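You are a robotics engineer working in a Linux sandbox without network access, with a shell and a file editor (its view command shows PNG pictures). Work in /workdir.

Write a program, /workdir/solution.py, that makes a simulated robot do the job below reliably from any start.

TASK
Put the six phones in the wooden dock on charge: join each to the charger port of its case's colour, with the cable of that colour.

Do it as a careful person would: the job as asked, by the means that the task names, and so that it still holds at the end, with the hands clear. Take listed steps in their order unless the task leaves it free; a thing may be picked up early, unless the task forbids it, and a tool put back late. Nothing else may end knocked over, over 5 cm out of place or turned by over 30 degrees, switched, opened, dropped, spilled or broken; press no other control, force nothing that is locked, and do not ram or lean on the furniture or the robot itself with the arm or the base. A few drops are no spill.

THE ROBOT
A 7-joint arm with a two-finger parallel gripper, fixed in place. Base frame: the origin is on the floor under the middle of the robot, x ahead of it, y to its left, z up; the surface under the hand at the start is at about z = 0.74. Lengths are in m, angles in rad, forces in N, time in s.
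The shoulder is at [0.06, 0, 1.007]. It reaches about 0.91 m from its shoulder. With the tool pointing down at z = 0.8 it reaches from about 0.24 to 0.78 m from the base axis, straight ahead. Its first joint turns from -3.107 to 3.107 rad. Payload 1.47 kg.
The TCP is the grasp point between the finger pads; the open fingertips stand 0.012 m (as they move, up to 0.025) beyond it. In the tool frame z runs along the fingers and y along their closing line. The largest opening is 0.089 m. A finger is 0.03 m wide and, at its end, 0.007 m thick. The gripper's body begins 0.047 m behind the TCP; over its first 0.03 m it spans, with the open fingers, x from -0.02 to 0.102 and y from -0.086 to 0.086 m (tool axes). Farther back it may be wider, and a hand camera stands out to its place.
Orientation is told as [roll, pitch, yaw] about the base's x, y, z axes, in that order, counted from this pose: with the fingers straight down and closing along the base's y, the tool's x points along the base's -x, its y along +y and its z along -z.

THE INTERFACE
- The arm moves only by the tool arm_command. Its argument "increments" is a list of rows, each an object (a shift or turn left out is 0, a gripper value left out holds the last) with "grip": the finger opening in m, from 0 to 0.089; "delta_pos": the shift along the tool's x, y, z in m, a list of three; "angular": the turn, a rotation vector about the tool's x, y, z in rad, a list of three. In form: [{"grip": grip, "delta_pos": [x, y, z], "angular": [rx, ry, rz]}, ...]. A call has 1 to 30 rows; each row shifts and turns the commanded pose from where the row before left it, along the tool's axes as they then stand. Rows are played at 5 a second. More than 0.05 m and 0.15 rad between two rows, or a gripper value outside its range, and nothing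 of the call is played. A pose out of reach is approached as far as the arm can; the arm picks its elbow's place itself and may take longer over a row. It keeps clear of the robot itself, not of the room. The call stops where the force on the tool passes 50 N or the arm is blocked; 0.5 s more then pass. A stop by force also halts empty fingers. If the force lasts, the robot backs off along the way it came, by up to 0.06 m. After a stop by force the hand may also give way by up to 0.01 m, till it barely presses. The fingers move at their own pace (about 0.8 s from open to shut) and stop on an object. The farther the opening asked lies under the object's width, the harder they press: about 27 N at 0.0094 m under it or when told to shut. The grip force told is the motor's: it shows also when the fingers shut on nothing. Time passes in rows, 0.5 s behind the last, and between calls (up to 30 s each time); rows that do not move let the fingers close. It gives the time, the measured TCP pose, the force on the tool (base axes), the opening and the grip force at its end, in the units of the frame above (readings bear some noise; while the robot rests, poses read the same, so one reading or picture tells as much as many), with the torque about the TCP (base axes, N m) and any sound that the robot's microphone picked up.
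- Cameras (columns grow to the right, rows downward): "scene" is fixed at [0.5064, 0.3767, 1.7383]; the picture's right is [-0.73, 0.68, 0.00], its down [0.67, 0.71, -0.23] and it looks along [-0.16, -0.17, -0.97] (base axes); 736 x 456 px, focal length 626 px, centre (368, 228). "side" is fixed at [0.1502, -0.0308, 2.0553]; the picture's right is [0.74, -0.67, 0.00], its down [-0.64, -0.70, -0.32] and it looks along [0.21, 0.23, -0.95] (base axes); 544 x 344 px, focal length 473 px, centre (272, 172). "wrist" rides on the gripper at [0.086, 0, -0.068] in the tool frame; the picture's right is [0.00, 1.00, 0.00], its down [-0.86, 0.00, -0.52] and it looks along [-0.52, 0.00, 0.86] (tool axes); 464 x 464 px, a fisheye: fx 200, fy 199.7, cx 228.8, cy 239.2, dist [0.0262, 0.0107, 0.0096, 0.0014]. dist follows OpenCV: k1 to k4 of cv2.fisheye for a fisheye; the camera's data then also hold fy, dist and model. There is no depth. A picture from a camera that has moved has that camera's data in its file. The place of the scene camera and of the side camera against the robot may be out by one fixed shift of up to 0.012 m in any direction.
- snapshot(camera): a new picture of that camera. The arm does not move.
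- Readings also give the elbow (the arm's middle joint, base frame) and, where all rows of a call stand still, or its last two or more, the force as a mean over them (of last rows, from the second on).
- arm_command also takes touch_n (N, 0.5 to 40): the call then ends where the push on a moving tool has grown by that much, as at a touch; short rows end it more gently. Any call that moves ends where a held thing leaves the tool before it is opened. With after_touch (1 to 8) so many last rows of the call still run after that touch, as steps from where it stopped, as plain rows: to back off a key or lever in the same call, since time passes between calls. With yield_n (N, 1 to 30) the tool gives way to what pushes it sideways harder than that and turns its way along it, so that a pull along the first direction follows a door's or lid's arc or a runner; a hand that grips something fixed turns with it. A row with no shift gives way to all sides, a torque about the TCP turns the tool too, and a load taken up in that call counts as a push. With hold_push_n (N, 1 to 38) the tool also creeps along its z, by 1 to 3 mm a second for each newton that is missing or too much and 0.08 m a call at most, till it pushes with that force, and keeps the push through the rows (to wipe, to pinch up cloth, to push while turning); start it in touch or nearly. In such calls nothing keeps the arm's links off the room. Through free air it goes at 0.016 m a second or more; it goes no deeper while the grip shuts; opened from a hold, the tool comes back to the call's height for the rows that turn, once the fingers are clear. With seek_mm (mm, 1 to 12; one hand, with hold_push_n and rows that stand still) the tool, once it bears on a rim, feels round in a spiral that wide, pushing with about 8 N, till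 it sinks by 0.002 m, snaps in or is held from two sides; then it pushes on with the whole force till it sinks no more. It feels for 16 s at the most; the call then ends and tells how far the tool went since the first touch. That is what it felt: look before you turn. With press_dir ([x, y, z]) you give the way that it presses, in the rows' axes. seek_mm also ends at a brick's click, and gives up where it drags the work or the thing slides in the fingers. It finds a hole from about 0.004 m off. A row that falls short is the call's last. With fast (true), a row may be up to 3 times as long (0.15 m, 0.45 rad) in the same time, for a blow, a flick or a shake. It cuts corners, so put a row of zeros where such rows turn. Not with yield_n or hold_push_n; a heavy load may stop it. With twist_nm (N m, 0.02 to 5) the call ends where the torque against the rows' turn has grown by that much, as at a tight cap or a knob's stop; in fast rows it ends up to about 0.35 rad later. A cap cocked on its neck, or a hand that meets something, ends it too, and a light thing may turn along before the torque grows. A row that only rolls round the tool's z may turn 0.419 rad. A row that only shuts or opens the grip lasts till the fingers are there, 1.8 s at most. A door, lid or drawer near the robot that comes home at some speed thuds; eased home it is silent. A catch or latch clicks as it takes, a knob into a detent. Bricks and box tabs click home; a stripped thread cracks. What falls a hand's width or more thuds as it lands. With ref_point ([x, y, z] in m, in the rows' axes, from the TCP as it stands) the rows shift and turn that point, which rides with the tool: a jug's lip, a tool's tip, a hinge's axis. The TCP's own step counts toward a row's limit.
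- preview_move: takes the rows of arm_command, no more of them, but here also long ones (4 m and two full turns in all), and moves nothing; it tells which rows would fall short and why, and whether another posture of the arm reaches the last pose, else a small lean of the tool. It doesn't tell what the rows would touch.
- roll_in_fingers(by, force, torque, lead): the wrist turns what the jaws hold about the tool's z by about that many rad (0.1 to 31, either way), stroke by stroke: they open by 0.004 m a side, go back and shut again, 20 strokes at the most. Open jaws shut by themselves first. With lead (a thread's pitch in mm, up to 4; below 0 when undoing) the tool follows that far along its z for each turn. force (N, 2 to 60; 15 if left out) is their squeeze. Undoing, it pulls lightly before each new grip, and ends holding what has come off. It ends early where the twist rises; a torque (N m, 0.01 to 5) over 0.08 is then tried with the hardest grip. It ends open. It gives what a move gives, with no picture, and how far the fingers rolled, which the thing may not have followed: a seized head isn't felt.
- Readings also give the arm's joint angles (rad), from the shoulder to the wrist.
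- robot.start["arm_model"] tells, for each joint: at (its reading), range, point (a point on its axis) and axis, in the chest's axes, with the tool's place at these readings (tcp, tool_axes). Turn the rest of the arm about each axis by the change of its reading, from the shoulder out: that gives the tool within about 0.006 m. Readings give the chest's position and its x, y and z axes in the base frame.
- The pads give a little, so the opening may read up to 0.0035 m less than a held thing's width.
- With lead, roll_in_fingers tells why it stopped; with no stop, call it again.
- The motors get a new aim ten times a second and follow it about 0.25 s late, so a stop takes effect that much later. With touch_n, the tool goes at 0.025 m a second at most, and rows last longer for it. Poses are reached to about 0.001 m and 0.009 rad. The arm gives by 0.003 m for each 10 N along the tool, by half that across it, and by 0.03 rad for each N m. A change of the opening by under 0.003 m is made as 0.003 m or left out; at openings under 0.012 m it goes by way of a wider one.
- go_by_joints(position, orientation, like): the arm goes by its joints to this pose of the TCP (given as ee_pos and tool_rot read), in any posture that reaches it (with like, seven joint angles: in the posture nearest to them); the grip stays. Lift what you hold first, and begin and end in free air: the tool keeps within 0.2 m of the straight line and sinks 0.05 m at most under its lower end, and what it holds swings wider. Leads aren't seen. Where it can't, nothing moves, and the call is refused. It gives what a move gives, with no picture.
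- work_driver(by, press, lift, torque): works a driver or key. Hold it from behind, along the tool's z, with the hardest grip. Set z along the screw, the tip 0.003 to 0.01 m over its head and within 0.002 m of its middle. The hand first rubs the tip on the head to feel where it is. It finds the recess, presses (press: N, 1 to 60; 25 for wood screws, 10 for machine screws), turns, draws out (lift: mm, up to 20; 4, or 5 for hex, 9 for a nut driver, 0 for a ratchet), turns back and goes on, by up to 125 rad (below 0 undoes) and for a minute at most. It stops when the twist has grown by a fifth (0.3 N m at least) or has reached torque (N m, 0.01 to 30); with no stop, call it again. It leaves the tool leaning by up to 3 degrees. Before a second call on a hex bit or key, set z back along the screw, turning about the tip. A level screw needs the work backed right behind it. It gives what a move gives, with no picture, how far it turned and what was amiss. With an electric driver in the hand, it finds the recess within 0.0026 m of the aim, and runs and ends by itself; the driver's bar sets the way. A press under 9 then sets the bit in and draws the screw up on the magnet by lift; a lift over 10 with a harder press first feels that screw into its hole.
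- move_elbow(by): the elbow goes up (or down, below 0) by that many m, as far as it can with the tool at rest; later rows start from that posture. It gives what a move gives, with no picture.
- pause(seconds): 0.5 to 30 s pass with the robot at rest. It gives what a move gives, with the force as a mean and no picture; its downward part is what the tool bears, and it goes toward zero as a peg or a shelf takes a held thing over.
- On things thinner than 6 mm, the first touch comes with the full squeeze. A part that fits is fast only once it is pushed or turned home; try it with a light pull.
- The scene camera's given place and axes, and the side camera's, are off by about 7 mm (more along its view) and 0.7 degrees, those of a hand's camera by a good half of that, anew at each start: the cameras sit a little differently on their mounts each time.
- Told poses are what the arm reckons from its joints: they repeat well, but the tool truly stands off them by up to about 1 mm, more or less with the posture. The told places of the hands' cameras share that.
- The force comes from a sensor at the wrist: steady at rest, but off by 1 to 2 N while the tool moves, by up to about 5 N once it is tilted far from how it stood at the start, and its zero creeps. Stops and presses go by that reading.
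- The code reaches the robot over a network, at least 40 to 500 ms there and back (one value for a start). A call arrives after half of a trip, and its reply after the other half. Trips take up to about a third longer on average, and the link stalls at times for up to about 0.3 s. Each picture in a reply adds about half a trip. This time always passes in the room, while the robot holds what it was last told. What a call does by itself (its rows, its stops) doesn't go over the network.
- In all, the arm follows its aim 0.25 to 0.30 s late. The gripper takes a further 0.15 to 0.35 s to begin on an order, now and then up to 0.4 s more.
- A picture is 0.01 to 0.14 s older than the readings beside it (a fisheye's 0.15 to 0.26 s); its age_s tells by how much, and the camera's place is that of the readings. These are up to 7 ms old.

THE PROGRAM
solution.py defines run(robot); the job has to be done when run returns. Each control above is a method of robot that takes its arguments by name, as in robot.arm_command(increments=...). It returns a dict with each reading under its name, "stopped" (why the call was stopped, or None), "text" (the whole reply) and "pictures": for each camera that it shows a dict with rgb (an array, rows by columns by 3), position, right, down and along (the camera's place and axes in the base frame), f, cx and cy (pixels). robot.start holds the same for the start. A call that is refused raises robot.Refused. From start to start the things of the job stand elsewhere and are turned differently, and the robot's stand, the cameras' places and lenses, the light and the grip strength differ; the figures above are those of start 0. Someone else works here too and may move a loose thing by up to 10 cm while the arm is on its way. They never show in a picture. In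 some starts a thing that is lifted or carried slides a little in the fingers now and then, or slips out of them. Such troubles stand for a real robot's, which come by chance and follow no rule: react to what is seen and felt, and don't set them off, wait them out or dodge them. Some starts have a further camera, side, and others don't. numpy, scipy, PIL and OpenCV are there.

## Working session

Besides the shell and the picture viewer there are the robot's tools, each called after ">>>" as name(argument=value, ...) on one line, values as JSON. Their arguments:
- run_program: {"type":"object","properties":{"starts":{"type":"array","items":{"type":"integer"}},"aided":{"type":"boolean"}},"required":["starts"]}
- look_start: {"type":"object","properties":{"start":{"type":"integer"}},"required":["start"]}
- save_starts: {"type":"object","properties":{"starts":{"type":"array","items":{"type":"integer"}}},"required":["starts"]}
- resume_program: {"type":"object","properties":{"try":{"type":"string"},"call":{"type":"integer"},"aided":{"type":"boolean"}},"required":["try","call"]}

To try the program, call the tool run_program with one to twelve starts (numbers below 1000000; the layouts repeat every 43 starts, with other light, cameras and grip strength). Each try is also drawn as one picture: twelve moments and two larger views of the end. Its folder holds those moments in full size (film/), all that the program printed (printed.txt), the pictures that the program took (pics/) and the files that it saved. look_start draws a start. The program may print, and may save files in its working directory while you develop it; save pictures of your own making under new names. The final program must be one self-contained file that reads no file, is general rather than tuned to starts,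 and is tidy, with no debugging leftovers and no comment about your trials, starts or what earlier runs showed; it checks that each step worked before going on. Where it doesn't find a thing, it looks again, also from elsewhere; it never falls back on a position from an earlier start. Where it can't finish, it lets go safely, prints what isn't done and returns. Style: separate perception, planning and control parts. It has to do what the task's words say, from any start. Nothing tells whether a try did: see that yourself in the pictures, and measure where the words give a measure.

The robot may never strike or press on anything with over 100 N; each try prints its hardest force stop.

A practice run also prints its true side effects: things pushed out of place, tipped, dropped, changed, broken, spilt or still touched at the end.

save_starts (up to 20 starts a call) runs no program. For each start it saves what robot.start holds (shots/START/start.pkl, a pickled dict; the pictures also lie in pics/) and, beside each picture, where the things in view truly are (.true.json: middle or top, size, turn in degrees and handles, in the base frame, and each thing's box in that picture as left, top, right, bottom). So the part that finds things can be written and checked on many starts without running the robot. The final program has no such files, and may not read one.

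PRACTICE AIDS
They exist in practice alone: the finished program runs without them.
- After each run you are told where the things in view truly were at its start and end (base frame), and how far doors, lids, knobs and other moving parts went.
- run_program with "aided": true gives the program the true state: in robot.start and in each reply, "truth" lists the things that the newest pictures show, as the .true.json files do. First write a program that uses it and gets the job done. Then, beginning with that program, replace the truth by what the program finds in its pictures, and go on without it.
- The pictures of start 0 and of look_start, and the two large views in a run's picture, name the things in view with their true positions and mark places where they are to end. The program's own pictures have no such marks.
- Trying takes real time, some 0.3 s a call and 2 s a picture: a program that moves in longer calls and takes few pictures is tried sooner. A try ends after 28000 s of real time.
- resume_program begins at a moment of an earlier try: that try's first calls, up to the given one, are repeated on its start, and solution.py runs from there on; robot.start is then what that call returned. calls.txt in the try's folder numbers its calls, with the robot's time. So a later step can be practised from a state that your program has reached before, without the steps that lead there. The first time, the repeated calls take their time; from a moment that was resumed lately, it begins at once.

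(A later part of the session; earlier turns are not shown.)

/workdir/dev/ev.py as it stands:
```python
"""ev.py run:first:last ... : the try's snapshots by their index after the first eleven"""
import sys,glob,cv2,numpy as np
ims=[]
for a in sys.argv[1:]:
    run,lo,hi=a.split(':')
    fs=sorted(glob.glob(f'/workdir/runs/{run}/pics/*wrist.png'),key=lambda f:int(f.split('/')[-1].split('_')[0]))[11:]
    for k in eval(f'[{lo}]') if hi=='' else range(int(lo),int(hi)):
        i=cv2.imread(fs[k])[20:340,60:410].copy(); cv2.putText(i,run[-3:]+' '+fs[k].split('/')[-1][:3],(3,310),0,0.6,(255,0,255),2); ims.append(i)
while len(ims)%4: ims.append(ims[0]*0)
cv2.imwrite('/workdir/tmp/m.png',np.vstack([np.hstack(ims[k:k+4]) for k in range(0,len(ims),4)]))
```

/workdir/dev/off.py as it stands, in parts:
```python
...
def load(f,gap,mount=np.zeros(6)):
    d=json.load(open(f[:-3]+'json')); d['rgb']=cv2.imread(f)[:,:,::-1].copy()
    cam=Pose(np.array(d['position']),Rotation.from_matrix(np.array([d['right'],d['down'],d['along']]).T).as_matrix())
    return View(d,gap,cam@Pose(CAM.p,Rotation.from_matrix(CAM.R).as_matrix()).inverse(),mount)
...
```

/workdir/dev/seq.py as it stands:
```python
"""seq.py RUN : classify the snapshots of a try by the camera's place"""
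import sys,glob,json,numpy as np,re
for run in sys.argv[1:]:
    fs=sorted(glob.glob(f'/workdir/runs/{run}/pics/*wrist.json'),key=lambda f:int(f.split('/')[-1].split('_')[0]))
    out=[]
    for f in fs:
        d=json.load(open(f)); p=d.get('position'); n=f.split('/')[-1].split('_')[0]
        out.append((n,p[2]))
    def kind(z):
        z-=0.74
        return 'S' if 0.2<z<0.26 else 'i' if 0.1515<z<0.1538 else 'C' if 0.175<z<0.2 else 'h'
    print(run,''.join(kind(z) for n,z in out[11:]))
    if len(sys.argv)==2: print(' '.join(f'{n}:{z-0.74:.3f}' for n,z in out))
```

```bash
cd /workdir; python3 dev/seq.py 035_start156 | head -1 | fold -w 200;  python3 dev/seq.py 035_start156 | head -1 | sed 's/SSSSiihiih/J /g; s/SSSSiih/p /g' | fold -w 200; python3 - <<'E'
import glob,json
fs=sorted(glob.glob('/workdir/runs/035_start156/pics/*wrist.json'),key=lambda f:int(f.split('/')[-1].split('_')[0]))[11:]
import numpy as np
for k,f in enumerate(fs[:130]):
    d=json.load(open(f)); p=d['position']; print(k,f.split('/')[-1][:4],np.round(p,3), end=' | ' if k%3!=2 else '\n')
E
grep -n snapshot runs/035_start156/calls.txt | awk '{printf "%s:%s ", $1,$2}' | sed 's/[0-9]*:\([0-9]*:\)/\1/g' | cut -c1-2200
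```

```text
035_start156 SSSSiihiihSSSSiihiihSSSSiihSSSSiihSSSSiihiihSSSSiihSSSSiihiihSSSSiiCSSSSiihiihSSSSiihihhCCCCCCCCCSSSSSSSSSChSSSSSSSSSiSSSSiihCCSSSSiiCSSSSiiCSSSSiSSSSSSSSSiiCSSSSSSSSSiihiiCCSSSSiiCCSSSSi
iCCSSSSCChSSSSiiCSSSSiiCSSSSiiCSSSSiSSSSSSSSSCCCCCC
035_start156 J J p p J p J SSSSiiCJ p ihhCCCCCCCCCSSSSSSSSSChSSSSSSSSSip CCSSSSiiCSSSSiiCSSSSiSSSSSSSSSiiCSSSSSp iiCCSSSSiiCCSSSSiiCCSSSSCChSSSSiiCSSSSiiCSSSSiiCSSSSiSSSSSSSSSCCCCCC
0 032_ [0.26  0.43  0.958] | 1 035_ [0.383 0.306 0.958] | 2 037_ [0.507 0.182 0.958]
3 040_ [0.631 0.059 0.957] | 4 043_ [0.343 0.323 0.892] | 5 045_ [0.413 0.253 0.892]
6 063_ [0.354 0.525 0.9  ] | 7 085_ [0.298 0.476 0.892] | 8 087_ [0.368 0.406 0.892]
9 099_ [0.392 0.5   0.885] | 10 118_ [0.26  0.431 0.957] | 11 120_ [0.384 0.306 0.958]
12 123_ [0.507 0.182 0.958] | 13 125_ [0.631 0.059 0.958] | 14 127_ [0.218 0.501 0.894]
15 130_ [0.289 0.431 0.894] | 16 147_ [0.482 0.397 0.898] | 17 166_ [0.425 0.349 0.892]
18 168_ [0.496 0.278 0.893] | 19 180_ [0.518 0.371 0.886] | 20 198_ [0.259 0.43  0.957]
21 200_ [0.383 0.307 0.957] | 22 202_ [0.507 0.183 0.958] | 23 205_ [0.631 0.059 0.958]
24 207_ [0.282 0.385 0.893] | 25 209_ [0.352 0.314 0.893] | 26 224_ [0.311 0.34  0.899]
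27 234_ [0.26  0.43  0.958] | 28 236_ [0.383 0.306 0.957] | 29 238_ [0.507 0.183 0.957]
30 240_ [0.631 0.059 0.957] | 31 242_ [0.242 0.347 0.892] | 32 244_ [0.313 0.276 0.893]
33 261_ [0.261 0.389 0.899] | 34 271_ [0.259 0.43  0.958] | 35 273_ [0.384 0.306 0.958]
36 275_ [0.507 0.183 0.958] | 37 277_ [0.631 0.059 0.958] | 38 279_ [0.194 0.396 0.892]
39 281_ [0.264 0.325 0.892] | 40 296_ [0.672 0.207 0.899] | 41 313_ [0.615 0.159 0.893]
42 315_ [0.685 0.088 0.892] | 43 325_ [0.71  0.181 0.886] | 44 344_ [0.631 0.059 0.957]
45 346_ [0.507 0.183 0.957] | 46 348_ [0.383 0.307 0.957] | 47 350_ [0.259 0.431 0.958]
48 352_ [0.411 0.269 0.892] | 49 354_ [0.482 0.198 0.892] | 50 369_ [0.394 0.255 0.899]
51 379_ [0.26  0.43  0.957] | 52 381_ [0.383 0.306 0.958] | 53 383_ [0.506 0.183 0.958]
54 385_ [0.631 0.059 0.957] | 55 387_ [0.518 0.251 0.893] | 56 389_ [0.589 0.18  0.892]
57 403_ [0.417 0.461 0.9  ] | 58 421_ [0.362 0.413 0.894] | 59 423_ [0.432 0.342 0.893]
60 432_ [0.456 0.435 0.885] | 61 449_ [0.26  0.431 0.957] | 62 451_ [0.383 0.307 0.957]
63 453_ [0.507 0.183 0.957] | 64 455_ [0.631 0.059 0.957] | 65 457_ [0.597 0.103 0.893]
66 459_ [0.667 0.032 0.893] | 67 478_ [0.516 0.271 0.919] | 68 482_ [0.631 0.059 0.957]
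69 485_ [0.507 0.183 0.958] | 70 487_ [0.383 0.306 0.958] | 71 489_ [0.259 0.43  0.957]
72 491_ [0.328 0.259 0.892] | 73 493_ [0.399 0.188 0.892] | 74 507_ [0.609 0.27  0.9  ]
75 523_ [0.551 0.222 0.892] | 76 525_ [0.622 0.151 0.893] | 77 536_ [0.646 0.244 0.885]
78 553_ [0.631 0.059 0.958] | 79 555_ [0.507 0.183 0.958] | 80 557_ [0.383 0.306 0.958]
81 559_ [0.259 0.43  0.958] | 82 561_ [0.605 0.093 0.893] | 83 563_ [0.676 0.023 0.893]
84 578_ [0.545 0.334 0.902] | 85 596_ [0.489 0.285 0.892] | 86 598_ [0.56  0.215 0.892]
87 608_ [0.583 0.308 0.885] | 88 622_ [0.644 0.146 0.917] | 89 625_ [0.644 0.146 0.917]
90 645_ [0.643 0.145 0.918] | 91 664_ [0.644 0.146 0.917] | 92 675_ [0.579 0.209 0.916]
93 677_ [0.516 0.273 0.916] | 94 679_ [0.452 0.337 0.917] | 95 681_ [0.389 0.401 0.916]
96 683_ [0.325 0.464 0.916] | 97 687_ [0.26  0.43  0.957] | 98 689_ [0.384 0.306 0.957]
99 691_ [0.507 0.182 0.958] | 100 693_ [0.631 0.058 0.958] | 101 698_ [ 0.642 -0.023  0.958]
102 700_ [0.528 0.09  0.957] | 103 702_ [0.408 0.211 0.957] | 104 704_ [0.288 0.332 0.958]
105 706_ [0.174 0.444 0.957] | 106 708_ [0.643 0.146 0.917] | 107 723_ [0.604 0.125 0.9  ]
108 733_ [0.631 0.059 0.957] | 109 735_ [0.507 0.183 0.957] | 110 737_ [0.383 0.306 0.958]
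111 739_ [0.259 0.43  0.958] | 112 743_ [0.175 0.445 0.957] | 113 745_ [0.288 0.331 0.957]
114 747_ [0.408 0.211 0.957] | 115 749_ [0.529 0.091 0.958] | 116 751_ [ 0.642 -0.022  0.957]
117 753_ [0.535 0.059 0.892] | 118 775_ [0.631 0.058 0.957] | 119 777_ [0.507 0.182 0.957]
120 779_ [0.384 0.306 0.957] | 121 781_ [0.26  0.43  0.958] | 122 783_ [0.56  0.04  0.893]
123 785_ [ 0.63  -0.03   0.893] | 124 808_ [0.673 0.206 0.898] | 125 862_ [0.642 0.144 0.918]
126 864_ [0.642 0.144 0.918] | 127 868_ [0.63  0.059 0.958] | 128 870_ [0.507 0.183 0.957]
129 872_ [0.383 0.307 0.957] | 2:3.5 4:6.8 6:12.3 8:15.5 10:18.6 12:24.2 14:28.0 16:33.7 18:36.7 20:39.7 25:48.9 27:52.0 29:55.1 31:58.2 33:63.6 35:66.5 48:99.1 65:127.5 67:130.4 77:147.4 93:173.7 95:176.8 97:180.0 99:183.0 101:189.4 103:192.3 117:225.9 134:254.7 136:257.7 147:276.4 163:303.6 165:306.6 167:309.7 169:312.9 171:318.6 173:321.5 186:351.4 195:366.3 197:369.4 199:372.5 201:375.5 203:381.2 205:384.2 220:417.6 229:432.3 231:435.7 233:438.8 235:441.9 237:448.1 239:451.0 252:487.4 268:514.3 270:517.3 280:534.1 297:563.4 299:566.6 301:569.7 303:572.8 305:577.4 307:580.2 321:611.0 330:627.8 332:631.0 334:634.8 336:637.9 338:642.4 340:645.3 353:678.9 370:707.0 372:709.8 381:725.4 397:752.2 399:755.2 401:758.3 403:761.4 405:765.0 407:767.9 425:801.8 429:808.7 431:811.8 433:814.9 435:817.9 437:822.1 439:824.9 452:857.7 468:884.8 470:887.7 480:904.4 497:932.2 499:935.2 501:938.3 503:941.4 505:946.7 507:949.7 521:983.4 538:1011.7 540:1014.6 550:1031.8 564:1055.6 566:1058.0 586:1092.6 604:1122.7 615:1142.0 617:1144.6 619:1147.2 621:1150.1 623:1153.0 627:1159.4 629:1162.5 631:1165.6 633:1168.7 637:1175.1 639:1178.1 641:1181.2 643:1184.3 645:1187.4 647:1193.3 662:1225.7 671:1240.9 673:1244.0 675:1247.1 677:1250.2 681:1257.2 683:1260.3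 685:1263.4 687:1266.5 689:1269.6 691:1274.2 712:1322.7 714:1325.7 716:1328.8 718:1332.0 720:1337.7 722:1340.6 744:1390.5 797:1481.2 799:1483.7 803:1489.4 805:1492.5 807:1495.6 809:1498.7 811:1503.8 813:1506.8 816:1511.7 820:1517.6 822:1520.8 824:1524.0 826:1527.1 828:1532.3 830:1535.2 833:1539.9 837:1545.8 839:1549.0 841:1552.1 843:1555.1 845:1560.5 867:1608.5 869:1611.5 871:1614.6 873:1617.8 877:1624.8 879:1628.0 881:1631.1 883:1634.2 885:1637.3 887:1641.5 889:1644.5 914:1687.6 918:1694.7 920:1697.8 922:1700.9 924:1704.0 928:1711.0 930:1714.2 932:1717.3 934:1720.3 936:1723.4 938:1727.5 940:1730.3 953:1761.8 969:1789.1 971:1792.1 974:1796.4 976:1798.8 997:1836.0 999:1839.1 1001:1842.3 1003:1845.4 1005:1850.3 1007:1853.2 1017:1873.5 1019:1876.0 1038:1908.7 1040:1911.7 1042:1914.8 1044:1918.0 1046:1922.7 1048:1925.5 1058:1946.4 1060:1948.8 1079:1981.2 1081:1984.3 1083:1987.4 1085:1990.5 1087:1995.7 1089:1998.1 1119:2056.4 1128:2070.4 1130:2073.6 1132:2076.8 1134:207
```

```bash
cd /workdir; python3 dev/ev.py 035_start156:38,39,40,41,42,43,44,64,65,66,67,68,82,83,84,85,86,87,88,89,90,91,92,93:; sed -n 560,665p runs/035_start156/calls.txt | awk '{printf "%s ", $0; if (NR%4==0) print ""}'
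```

```text
560 1049.7 s arm_command 561 1051.3 s arm_command 562 1052.5 s arm_command 563 1055.1 s arm_command 
564 1055.6 s snapshot 565 1057.6 s arm_command 566 1058.0 s snapshot 567 1059.5 s arm_command 
568 1061.0 s arm_command 569 1062.6 s arm_command 570 1064.2 s arm_command 571 1065.9 s arm_command 
572 1068.2 s arm_command 573 1070.4 s arm_command 574 1072.2 s arm_command 575 1074.0 s arm_command 
576 1075.8 s arm_command 577 1077.8 s arm_command 578 1079.5 s arm_command 579 1081.3 s arm_command 
580 1083.2 s arm_command 581 1085.0 s arm_command 582 1086.8 s arm_command 583 1088.4 s arm_command 
584 1089.9 s arm_command 585 1092.1 s arm_command 586 1092.6 s snapshot 587 1093.9 s arm_command 
588 1095.3 s arm_command 589 1096.9 s arm_command 590 1098.5 s arm_command 591 1101.0 s arm_command 
592 1103.2 s arm_command 593 1104.7 s arm_command 594 1106.7 s arm_command 595 1108.5 s arm_command 
596 1110.3 s arm_command 597 1112.1 s arm_command 598 1113.8 s arm_command 599 1115.7 s arm_command 
600 1117.2 s arm_command 601 1118.8 s arm_command 602 1120.2 s arm_command 603 1122.2 s arm_command 
604 1122.7 s snapshot 605 1124.1 s arm_command 606 1126.5 s arm_command 607 1128.8 s arm_command 
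608 1130.4 s arm_command 609 1132.8 s arm_command 610 1135.0 s arm_command 611 1136.4 s arm_command 
612 1138.0 s arm_command 613 1139.2 s arm_command 614 1141.5 s arm_command 615 1142.0 s snapshot 
616 1144.2 s arm_command 617 1144.6 s snapshot 618 1146.8 s arm_command 619 1147.2 s snapshot 
620 1149.6 s arm_command 621 1150.1 s snapshot 622 1152.5 s arm_command 623 1153.0 s snapshot 
624 1155.1 s arm_command 625 1157.2 s go_by_joints 626 1158.9 s arm_command 627 1159.4 s snapshot 
628 1162.1 s arm_command 629 1162.5 s snapshot 630 1165.2 s arm_command 631 1165.6 s snapshot 
632 1168.2 s arm_command 633 1168.7 s snapshot 634 1171.0 s arm_command 635 1172.9 s go_by_joints 
636 1174.7 s arm_command 637 1175.1 s snapshot 638 1177.7 s arm_command 639 1178.1 s snapshot 
640 1180.8 s arm_command 641 1181.2 s snapshot 642 1183.8 s arm_command 643 1184.3 s snapshot 
644 1186.9 s arm_command 645 1187.4 s snapshot 646 1192.9 s arm_command 647 1193.3 s snapshot 
648 1194.7 s arm_command 649 1196.3 s arm_command 650 1198.0 s arm_command 651 1199.5 s arm_command 
652 1201.9 s arm_command 653 1204.0 s arm_command 654 1205.8 s arm_command 655 1208.5 s arm_command 
656 1210.2 s arm_command 657 1214.2 s arm_command 658 1216.1 s arm_command 659 1219.7 s arm_command 
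660 1221.7 s arm_command 661 1225.2 s arm_command 662 1225.7 s snapshot 663 1227.5 s arm_command 
664 1230.8 s arm_command 665 1232.4 s arm_command 
```

View /workdir/tmp/m.png

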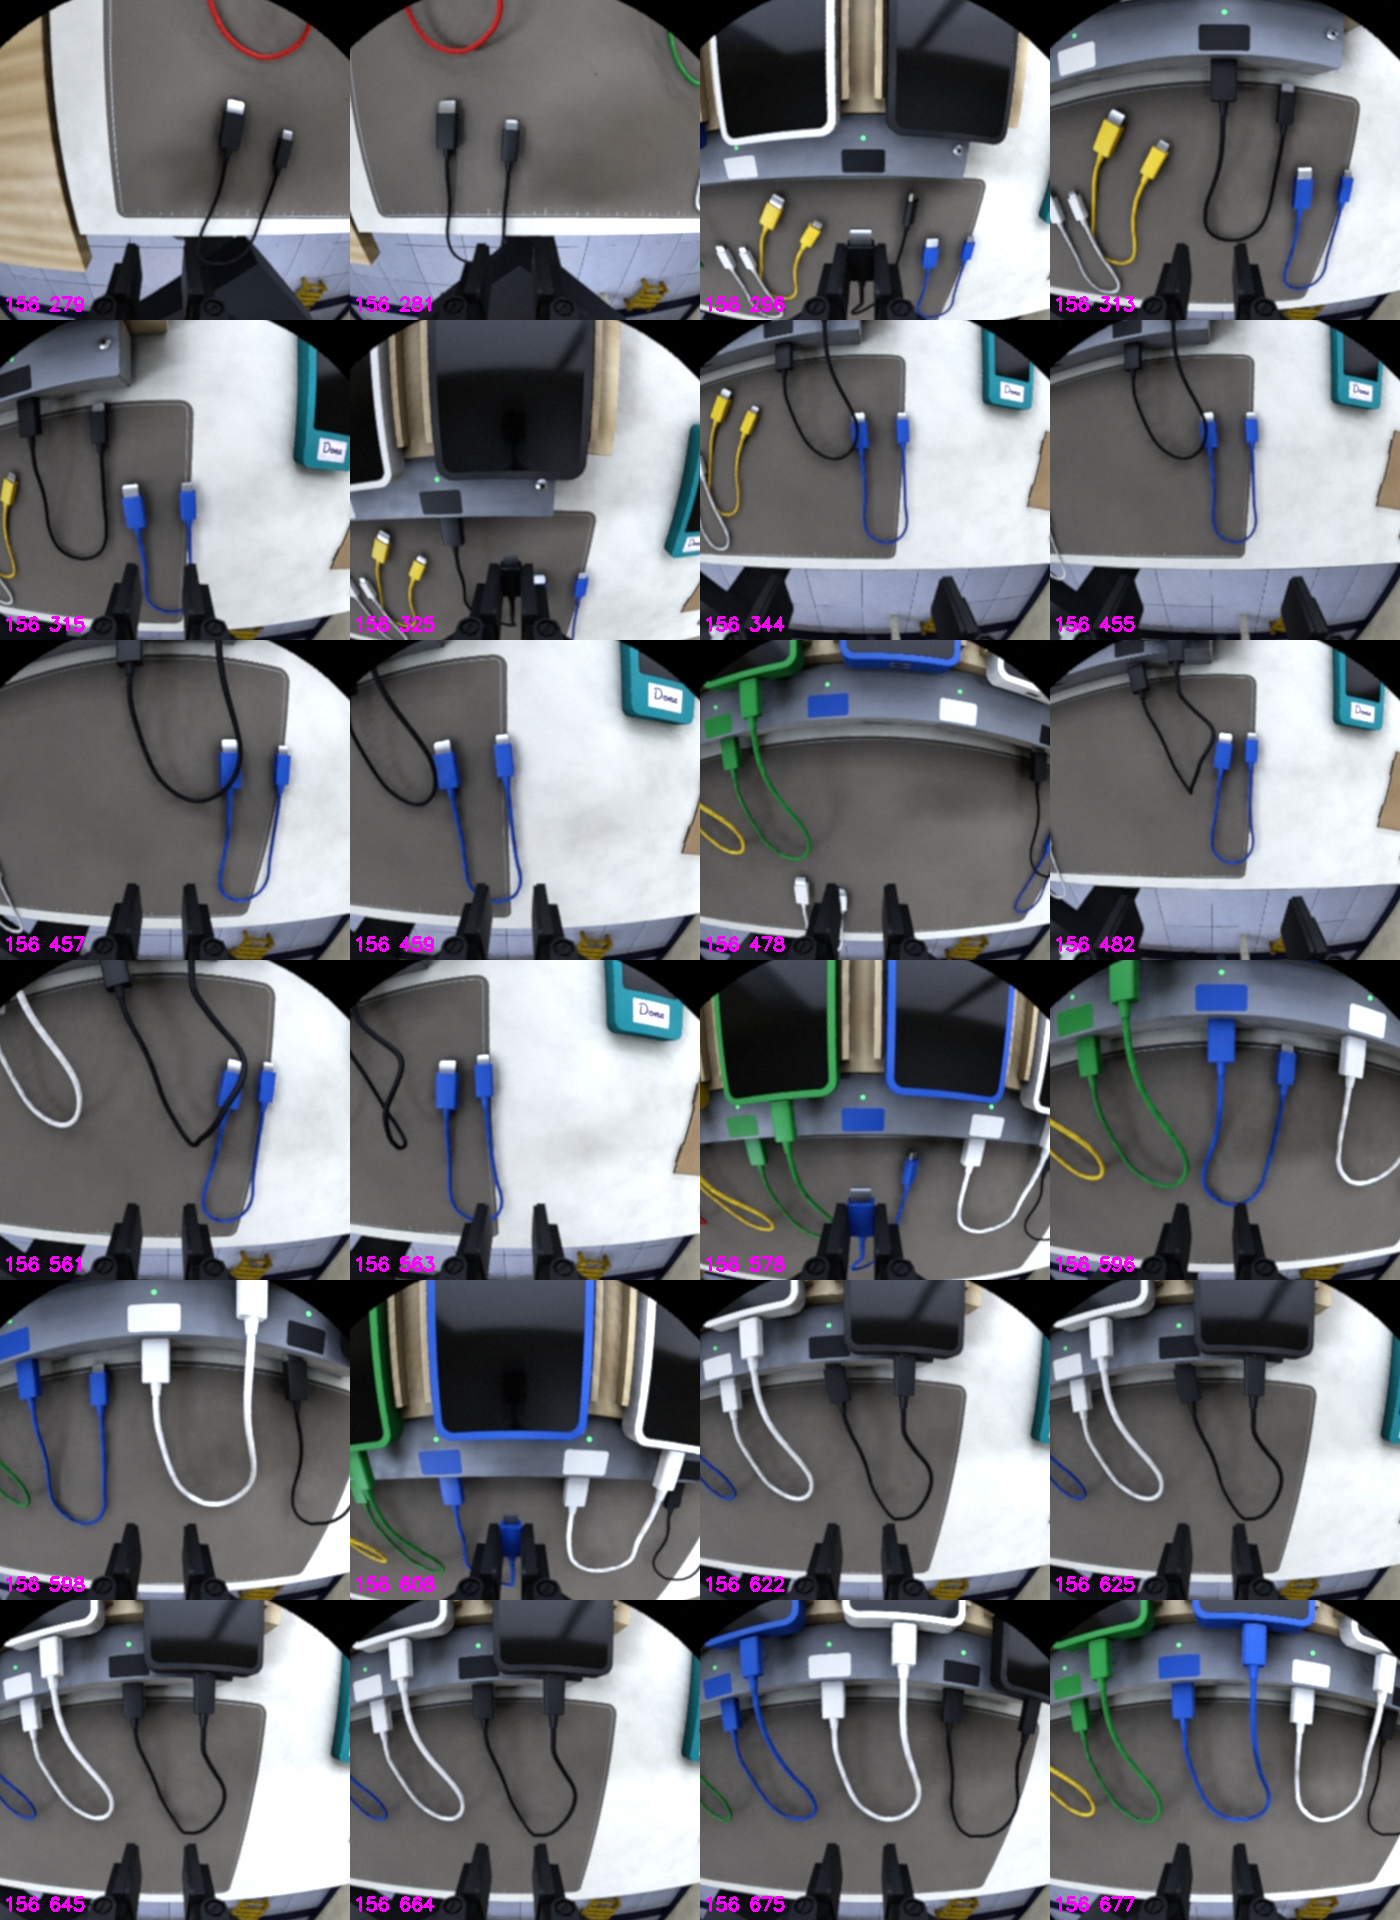

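```bash
cd /workdir; sed -n 405,430p runs/035_start156/calls.txt | awk '{printf "%s | ", $0; if (NR%4==0) print ""}'; echo; cat dev/off.py; cat dev/wrap.py; cat dev/build.sh; ls dev
```

```text
405 765.0 s snapshot | 406 767.4 s arm_command | 407 767.9 s snapshot | 408 770.0 s arm_command | 
409 772.1 s arm_command | 410 774.5 s arm_command | 411 776.1 s arm_command | 412 778.5 s arm_command | 
413 780.6 s arm_command | 414 782.1 s arm_command | 415 783.8 s arm_command | 416 785.4 s arm_command | 
417 788.3 s arm_command | 418 789.7 s arm_command | 419 791.9 s arm_command | 420 794.0 s arm_command | 
421 795.8 s arm_command | 422 797.4 s arm_command | 423 798.8 s arm_command | 424 801.3 s arm_command | 
425 801.8 s snapshot | 426 804.2 s arm_command | 427 806.4 s go_by_joints | 428 808.2 s arm_command | 
429 808.7 s snapshot | 430 811.3 s arm_command | 
"""Offline views from a try's saved pictures."""
import sys,glob,json,cv2,numpy as np
sys.path.insert(0,'/workdir/dev')
from lib import *
import lib
CAM=Pose(np.array([0.086,0,-0.068]),np.array([[0,1,0],[-0.857,0,-0.515],[-0.515,0,0.857]]).T)
def files(run): return sorted(glob.glob(f'/workdir/runs/{run}/pics/*wrist.png'),key=lambda f:int(f.split('/')[-1].split('_')[0]))
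def load(f,gap,mount=np.zeros(6)):
    d=json.load(open(f[:-3]+'json')); d['rgb']=cv2.imread(f)[:,:,::-1].copy()
    cam=Pose(np.array(d['position']),Rotation.from_matrix(np.array([d['right'],d['down'],d['along']]).T).as_matrix())
    return View(d,gap,cam@Pose(CAM.p,Rotation.from_matrix(CAM.R).as_matrix()).inverse(),mount)
def setup(run):
    fs=files(run); ov=load(fs[2],0.089); dock=find_dock(ov,0.7); labels,grey=read_labels(ov,dock)
    views=[load(f,0.02) for f in fs[3:11]]; names=name_colours(labels-grey)[0]
    mount,dock=calibrate(views,dock,names); dock=level_pose(*dock.p[:2],TABLE_Z,dock.heading)
    ports={}
    for c in COLOURS: ports[c,WIDE]=in_bay(CHARGER_PORT,names.index(c)); ports[c,NARROW]=in_bay(PHONE_PORT,names.index(c))
    return fs[11:],mount,dock,ports

# ---- development proxy
import pickle as _pk, time as _tm
class _Proxy:
    SKIP=('t','ee_pos','tool_rot','contact_force','ft_torque','finger_gap','gripper_force','joint angles','elbow','chest position','chest axes',"joints allow a turn about the tool's z of")
    def __init__(s,r): s.r=r; s.start=r.start; s.Refused=r.Refused; s.n=0; s.pics=[]; s.last=r.start; s.job=None
    def __getattr__(s,name):
        def call(**k):
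            import inspect as _i
            who='/'.join(f.function for f in _i.stack(0)[1:7][::-1] if f.function not in ('play','move','view','picture','work','run','perform','<listcomp>','_run','wrapped','view_from','<module>','_run_code','_run_module_as_main'))
            l=getattr(s.r,name)(**k); s.n+=1; d=s.job and s.job.dock
            if name=='snapshot':
                pic=dict(l['pictures'][k['camera']]); pic['rgb']=cv2.imencode('.png',pic['rgb'])[1]
                s.pics.append(({q:s.last[q] for q in ('ee_pos','tool_rot','finger_gap')},pic,l.get('truth'),k['camera'],who))
                debug(f'#{s.n} pic{len(s.pics)-1} {who}'); return l
            s.last=l; p=np.array(l['ee_pos']); F=np.array(l['contact_force'])
            if d: p=d.inverse().apply(p); F=F@d.R
            ex=[x[:150] for x in l['text'].split('\n') if x.split(':')[0] not in s.SKIP+('stops so far',) and 'mean' not in x]
            debug(f"#{s.n} {who} n{len(k.get('increments',[]))} t{l['t']} p{(p*1000).round(1).tolist()} F{F.round(1).tolist()} g{l['finger_gap']} j{l['joint angles'][2]}",ex or '')
            return l
        return call
_run=run
_Job=Job
def run(robot):
    global Job
    np.set_printoptions(linewidth=250,suppress=True)
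    debug.file=open('log.txt','w'); P=_Proxy(robot)
    class Job(_Job):
        def __init__(s,r): super().__init__(r); P.job=s
    try: (globals().get('experiment') or _run)(P)
    finally:
        _pk.dump(P.pics,open('log.pkl','wb')); j=P.job
        if j and j.dock: _pk.dump((j.mount,j.dock.p,j.dock.heading),open('cal.pkl','wb'))
#!/bin/bash
# usage: build.sh [extra dev files]
cd /workdir; cat src/[a-z]_*.py > dev/lib.py; cat dev/lib.py "$@" > solution.py
ba1.py
ba2.py
base.py
build.sh
c1.py
c2.py
c3.py
c4.py
e1.py
ed.py
ends.py
ev.py
fin.sh
geo.py
ld.py
lg.sh
lib.py
mont.py
off.py
p1.py
pin.py
pk.py
seq.py
sm.py
smoke.py
t1.py
t10.py
t11.py
t12.py
t13.py
t14.py
t15.py
t16.py
t17.py
t18.py
t19.py
t2.py
t20.py
t21.py
t22.py
t23.py
t24.py
t25.py
t26.py
t27.py
t3.py
t4.py
t40.py
t41.py
t42.py
t43.py
t44.py
t45.py
t5.py
t6.py
t7.py
t8.py
t9.py
v1.py
wrap.py
x1.py
x2.py
x3.py
x4.py
x5.py
x6.py
```

```bash
cd /workdir; cp -r src tmp/src_035; bash dev/build.sh dev/wrap.py; cat dev/sm.py | head -40; cat dev/lg.sh
```

```text
import sys,re
# one line per step
for run in sys.argv[1:]:
    print('==',run); out=''
    for l in open(f'/workdir/runs/{run}/log.txt'):
        l=l.strip()
        if l.startswith('STEP'): w=l.split(); out+=f'\n{n} {w[1]} {w[2]} {w[3][0]}:'
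        elif l.startswith('#'):
            n=l.split()[0]; m=re.search(r' p\[(.*?)\]',l)
            if m: z=[round(float(x)) for x in m[1].split(',')]
            if 'left the tool' in l: out+=f' SLIP({n} {l.split()[1].split("/")[-1]})'
            elif 'as much as was asked' in l: out+=f' T({l.split()[1].split("/")[-1]})'
            elif 'passed its limit' in l or 'blocked' in l: out+=f' FORCE({n})'
            elif 'out of reach' in l: out+=' reach'
            m=re.search(r"heard: ([^']*)",l)
            if m and m[1]!='snap': out+=f' <{m[1]}>'
        elif l.startswith('plug '):
            m=re.match(r'plug \w+ (\w)\w+ \[(.*)\] h (\S+) p (\S+) r (\S+) (\S+)',l); p=[round(float(x)) for x in m[2].split()]
            out+=f' | {m[1]}{p} h{m[3]} p{m[4]} r{m[5]} {m[6]}'.replace(', ',',')
        elif l.startswith('press'): w=l.split(); out+=f' {w[1][0].upper()}{float(w[2]):.0f}/{w[3]}'
        elif l.startswith(('take failed','no plug','shove')): out+=' !'+l
        elif l.startswith('seat'):
            w=l.split()
            if float(w[4])>0.15 and (float(w[3])>3.2 or float(w[4])<0.3): out+=f' seat({w[1]} {w[2][0]} {w[3]} {w[4]})'
        elif l.startswith('held'):
            w=l.split()
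            if abs(float(w[3]))>3.5 and float(w[4])>0.25: out+=f' held({w[3]} {w[4]} {w[5]})'
        elif l.startswith('DROP'): out+=f' DROP({n} z{z})'
        elif l.startswith(('Trouble','ERR')): out+=' '+l
    print(out.strip())
#!/bin/bash
# brief log: steps, measurements and anything heard or stopped
grep -vE '^(  fits|calibrate|dock cost|cases|parking|plan )' runs/$1/log.txt | grep -E '^[^#]|\[["'"'"']' | sed -E "s/; the commanded pose[^]]*//; s/the force on the tool changed by as much as was asked/TOUCH/; s/stopped in row/row/; s/join_charger/JC/; s/join_phone/JP/; s/the tool went since the first touch/went/; s/ j-?[0-9.]+//; s/ +/ /g" | cut -c1-${2:-170}
```

>>> run_program(starts=[156], aided=true)

```text
start 156: the program ran to its end; ended at 2620 s after 1401 calls; force stops 1, the hardest at 50 N; side effects: none; picture: runs/036_start156/film.png
truly, at the start (base frame, m): green usb cable middle [0.186, 0.399, 0.742]; green wide plug middle [0.246, 0.457, 0.744], turned -62.0 degrees; green narrow plug middle [0.267, 0.418, 0.744], turned -62.0 degrees; black usb cable middle [0.24, 0.295, 0.742]; black wide plug middle [0.31, 0.339, 0.744], turned -73.0 degrees; black narrow plug middle [0.323, 0.297, 0.744], turned -73.0 degrees; red usb cable middle [0.344, 0.2, 0.742]; red wide plug middle [0.371, 0.281, 0.744], turned -32.0 degrees; red narrow plug middle [0.403, 0.255, 0.744], turned -32.0 degrees; white usb cable middle [0.399, 0.151, 0.744]; white wide plug middle [0.438, 0.224, 0.744], turned -43.0 degrees; white narrow plug middle [0.465, 0.199, 0.745], turned -38.0 degrees; yellow usb cable middle [0.474, 0.16, 0.742]; yellow wide plug middle [0.546, 0.208, 0.744], turned -79.0 degrees; yellow narrow plug middle [0.554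, 0.165, 0.744], turned -79.0 degrees; blue usb cable middle [0.589, -0.016, 0.742]
truly, at the end (base frame, m): green usb cable middle [0.426, 0.289, 0.77]; green wide plug middle [0.443, 0.358, 0.762], turned -45.0 degrees; green narrow plug middle [0.496, 0.348, 0.797], turned -45.0 degrees; black usb cable middle [0.518, 0.009, 0.759]; black wide plug middle [0.597, 0.027, 0.744], turned 154.0 degrees; black narrow plug middle [0.536, 0.037, 0.751], turned 75.0 degrees; red usb cable middle [0.299, 0.417, 0.768]; red wide plug middle [0.316, 0.486, 0.762], turned -45.0 degrees; red narrow plug middle [0.368, 0.476, 0.797], turned -45.0 degrees; white usb cable middle [0.554, 0.162, 0.767]; white wide plug middle [0.571, 0.231, 0.762], turned -45.0 degrees; white narrow plug middle [0.624, 0.22, 0.796], turned -45.0 degrees; yellow usb cable middle [0.372, 0.349, 0.769]; yellow wide plug middle [0.38, 0.422, 0.762], turned -45.0 degrees; yellow narrow plug middle [0.433, 0.411, 0.797], turned -45.0 degrees; blue usb cable middle [0.49, 0.225, 0.768]
Not done. These plugs are not in: black wide, black narrow.
```

```bash
cd /workdir; python3 dev/sm.py 036_start156 | cut -c1-330; grep -n "^STEP" runs/036_start156/log.txt | head -20
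```

```text
== 036_start156
#31 join red w: | w[-120,-184,6] h14 p1 r5 0.98 H8/7.0 | n[-28,-49,5] h-4 p5 r-1 0.97 H8/5.1
#97 join green w: | w[-84,29,5] h-17 p1 r3 0.98 H8/7.1 | n[-31,-230,5] h-4 p4 r0 0.98 H8/4.9
#167 park black w: | w[-121,-99,6] h-28 p2 r-9 0.98
#199 park black w: | w[-174,-99,6] h-6 p-1 r7 0.99
#232 join black w: | w[-176,-28,7] h-7 p-2 r9 0.98 H9/8.1 | n[-27,-497,5] h-1 p3 r-10 0.97 H8/5.4
#302 park white w: | w[-112,-271,8] h2 p3 r-7 0.98
#335 join yellow w: | w[-48,-358,6] h-34 p-4 r-2 0.97 H11/7.4 | n[-29,-138,6] h-6 p7 r1 0.95 H8/5.3
#405 join blue w: | w[-97,-519,6] h6 p-0 r16 0.93 T(lower_onto) SLIP(#417 carry)
#435 join white w: | w[-151,-399,7] h-6 p-2 r-6 0.99 H11/7.7 | n[-28,-407,7] h-2 p4 r-7 0.97 held(-20.0 0.26 0.09) H8/4.9
#503 join blue w: | w[-111,-517,5] h7 p-0 r11 0.95 T(lower_onto) SLIP(#515 carry) T(lay_down)
#533 join blue w: | w[-123,-522,5] h6 p2 r2 0.98 T(lower_onto) H11/8.3 | n[-29,-320,5] h-3 p4 r-0 0.98 H8/4.0 T(lower_onto) !take failed 0.0216 Trouble: unseen ['black'] Trouble: unseen ['black']
#636 unplug black w: seat(black w 2.5 0.27) <pop>
#667 join black w: Trouble: remedy tip
#688 join black w: Trouble: remedy tip Trouble: unseen ['black'] Trouble: unseen ['black']
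#721 park black c:
#751 join black w: | w[-156,-517,12] h-30 p-28 r9 0.97 held(4.5 0.28 0.19) FORCE(#772) T(lay_down)
#790 join black w: | w[-158,-458,8] h1 p1 r-88 0.87 Trouble: remedy tip
#813 join black w: | n[-158,-459,8] h2 p7 r-9 0.85 | w[-157,-459,8] h2 p3 r-86 0.89 Trouble: remedy tip T(tip_over)
#840 park black c: !take failed 0.0
#863 join black w: | n[-158,-460,6] h3 p9 r4 0.85 | w[-156,-461,8] h6 p0 r-87 0.88 Trouble: remedy tip
#890 park black c: !take failed 0.0
#914 park black n: | n[-156,-464,7] h7 p10 r15 0.87 T(lay_down)
#946 join black w: | n[-150,-520,7] h-0 p9 r-6 0.86 | n[-149,-520,7] h0 p7 r2 0.82 Trouble: remedy tip T(tip_over)
#973 join black w: | n[-141,-523,7] h-173 p-4 r13 0.73 | n[-148,-524,7] h2 p8 r-19 0.84 Trouble: remedy tip T(tip_over) seat(black n 20.5 0.17)
#1000 join black w: | n[-148,-524,7] h2 p7 r-15 0.82 | n[-149,-524,7] h2 p8 r-10 0.87 Trouble: remedy tip T(tip_over)
#1027 park black c: <pop>
#1058 join black w: | w[-144,-583,18] h92 p36 r-7 0.72 Trouble: remedy tip T(tip_over)
#1081 join black w: | w[-145,-584,13] h101 p29 r-8 0.71 T(lower_onto) !take failed 0.0256 Trouble: remedy draw T(lower_onto) !take failed 0.0248 T(lower_onto) !take failed 0.0116
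#1117 join black w: | w[-144,-585,14] h101 p28 r-4 0.72 T(lower_onto) !take failed 0.026 Trouble: remedy draw T(lower_onto) !take failed 0.0252 T(lower_onto) !take failed 0.012
#1154 park black c: !take failed 0.0048
#1177 join black w: | w[-144,-586,15] h97 p31 r-7 0.7 T(lower_onto) !take failed 0.026 Trouble: remedy draw T(lower_onto) !take failed 0.0248 T(lower_onto) !take failed 0.0116
#1214 park black c:
#1243 join black w: | w[-97,-571,14] h120 p12 r21 0.72 T(lower_onto) !take failed 0.0256 Trouble: remedy draw T(lower_onto) !take failed 0.0116 T(lower_onto) !take failed 0.0244
#1281 join black w: | w[-96,-572,13] h122 p27 r1 0.72 reach reach reach reach reach !take failed 0.026 Trouble: remedy draw T(lower_onto) !take failed 0.0252 T(lower_onto) !take failed 0.012
#1321 join black w: | w[-95,-572,12] h120 p23 r7 0.72 T(lower_onto) !take failed 0.026 Trouble: remedy draw T(lower_onto) !take failed 0.012 T(lower_onto) !take failed 0.0248
#1359 park black c:
40:STEP join red wide [-0.121 -0.184] None 0.0 False
120:STEP join green wide [-0.084  0.029] None 0.0 False
205:STEP park black wide [-0.122 -0.098] [-0.175 -0.1  ] 0.0 False
245:STEP park black wide [-0.176 -0.098] [-0.175 -0.03 ] 0.0 False
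285:STEP join black wide [-0.176 -0.027] None 0.0 False
370:STEP park white wide [-0.112 -0.271] [-0.15 -0.4 ] 0.0 False
410:STEP join yellow wide [-0.048 -0.359] None 0.0 False
494:STEP join blue wide [-0.098 -0.519] None 0.0 False
532:STEP join white wide [-0.152 -0.399] None 0.0 False
614:STEP join blue wide [-0.112 -0.518] None 0.0 False
652:STEP join blue wide [-0.124 -0.521] None 0.0 False
788:STEP unplug black wide [-0.014 -0.45 ] [-0.12 -0.46] 0.0 False
826:STEP join black wide [-0.027  0.05 ] None 0.0 False
852:STEP join black wide [-0.027  0.05 ] None 0.0 False
893:STEP park black cord [-0.168 -0.462] [-0.15 -0.52] -0.06 False
927:STEP join black wide [-0.16  -0.516] None 0.0 False
975:STEP join black wide [-0.156 -0.456] None 0.0 False
1005:STEP join black wide [-0.132 -0.483] None 0.0 False
1042:STEP park black cord [-0.166 -0.424] [-0.15 -0.52] -0.06 False
1072:STEP join black wide [-0.129 -0.483] None 0.0 False
```

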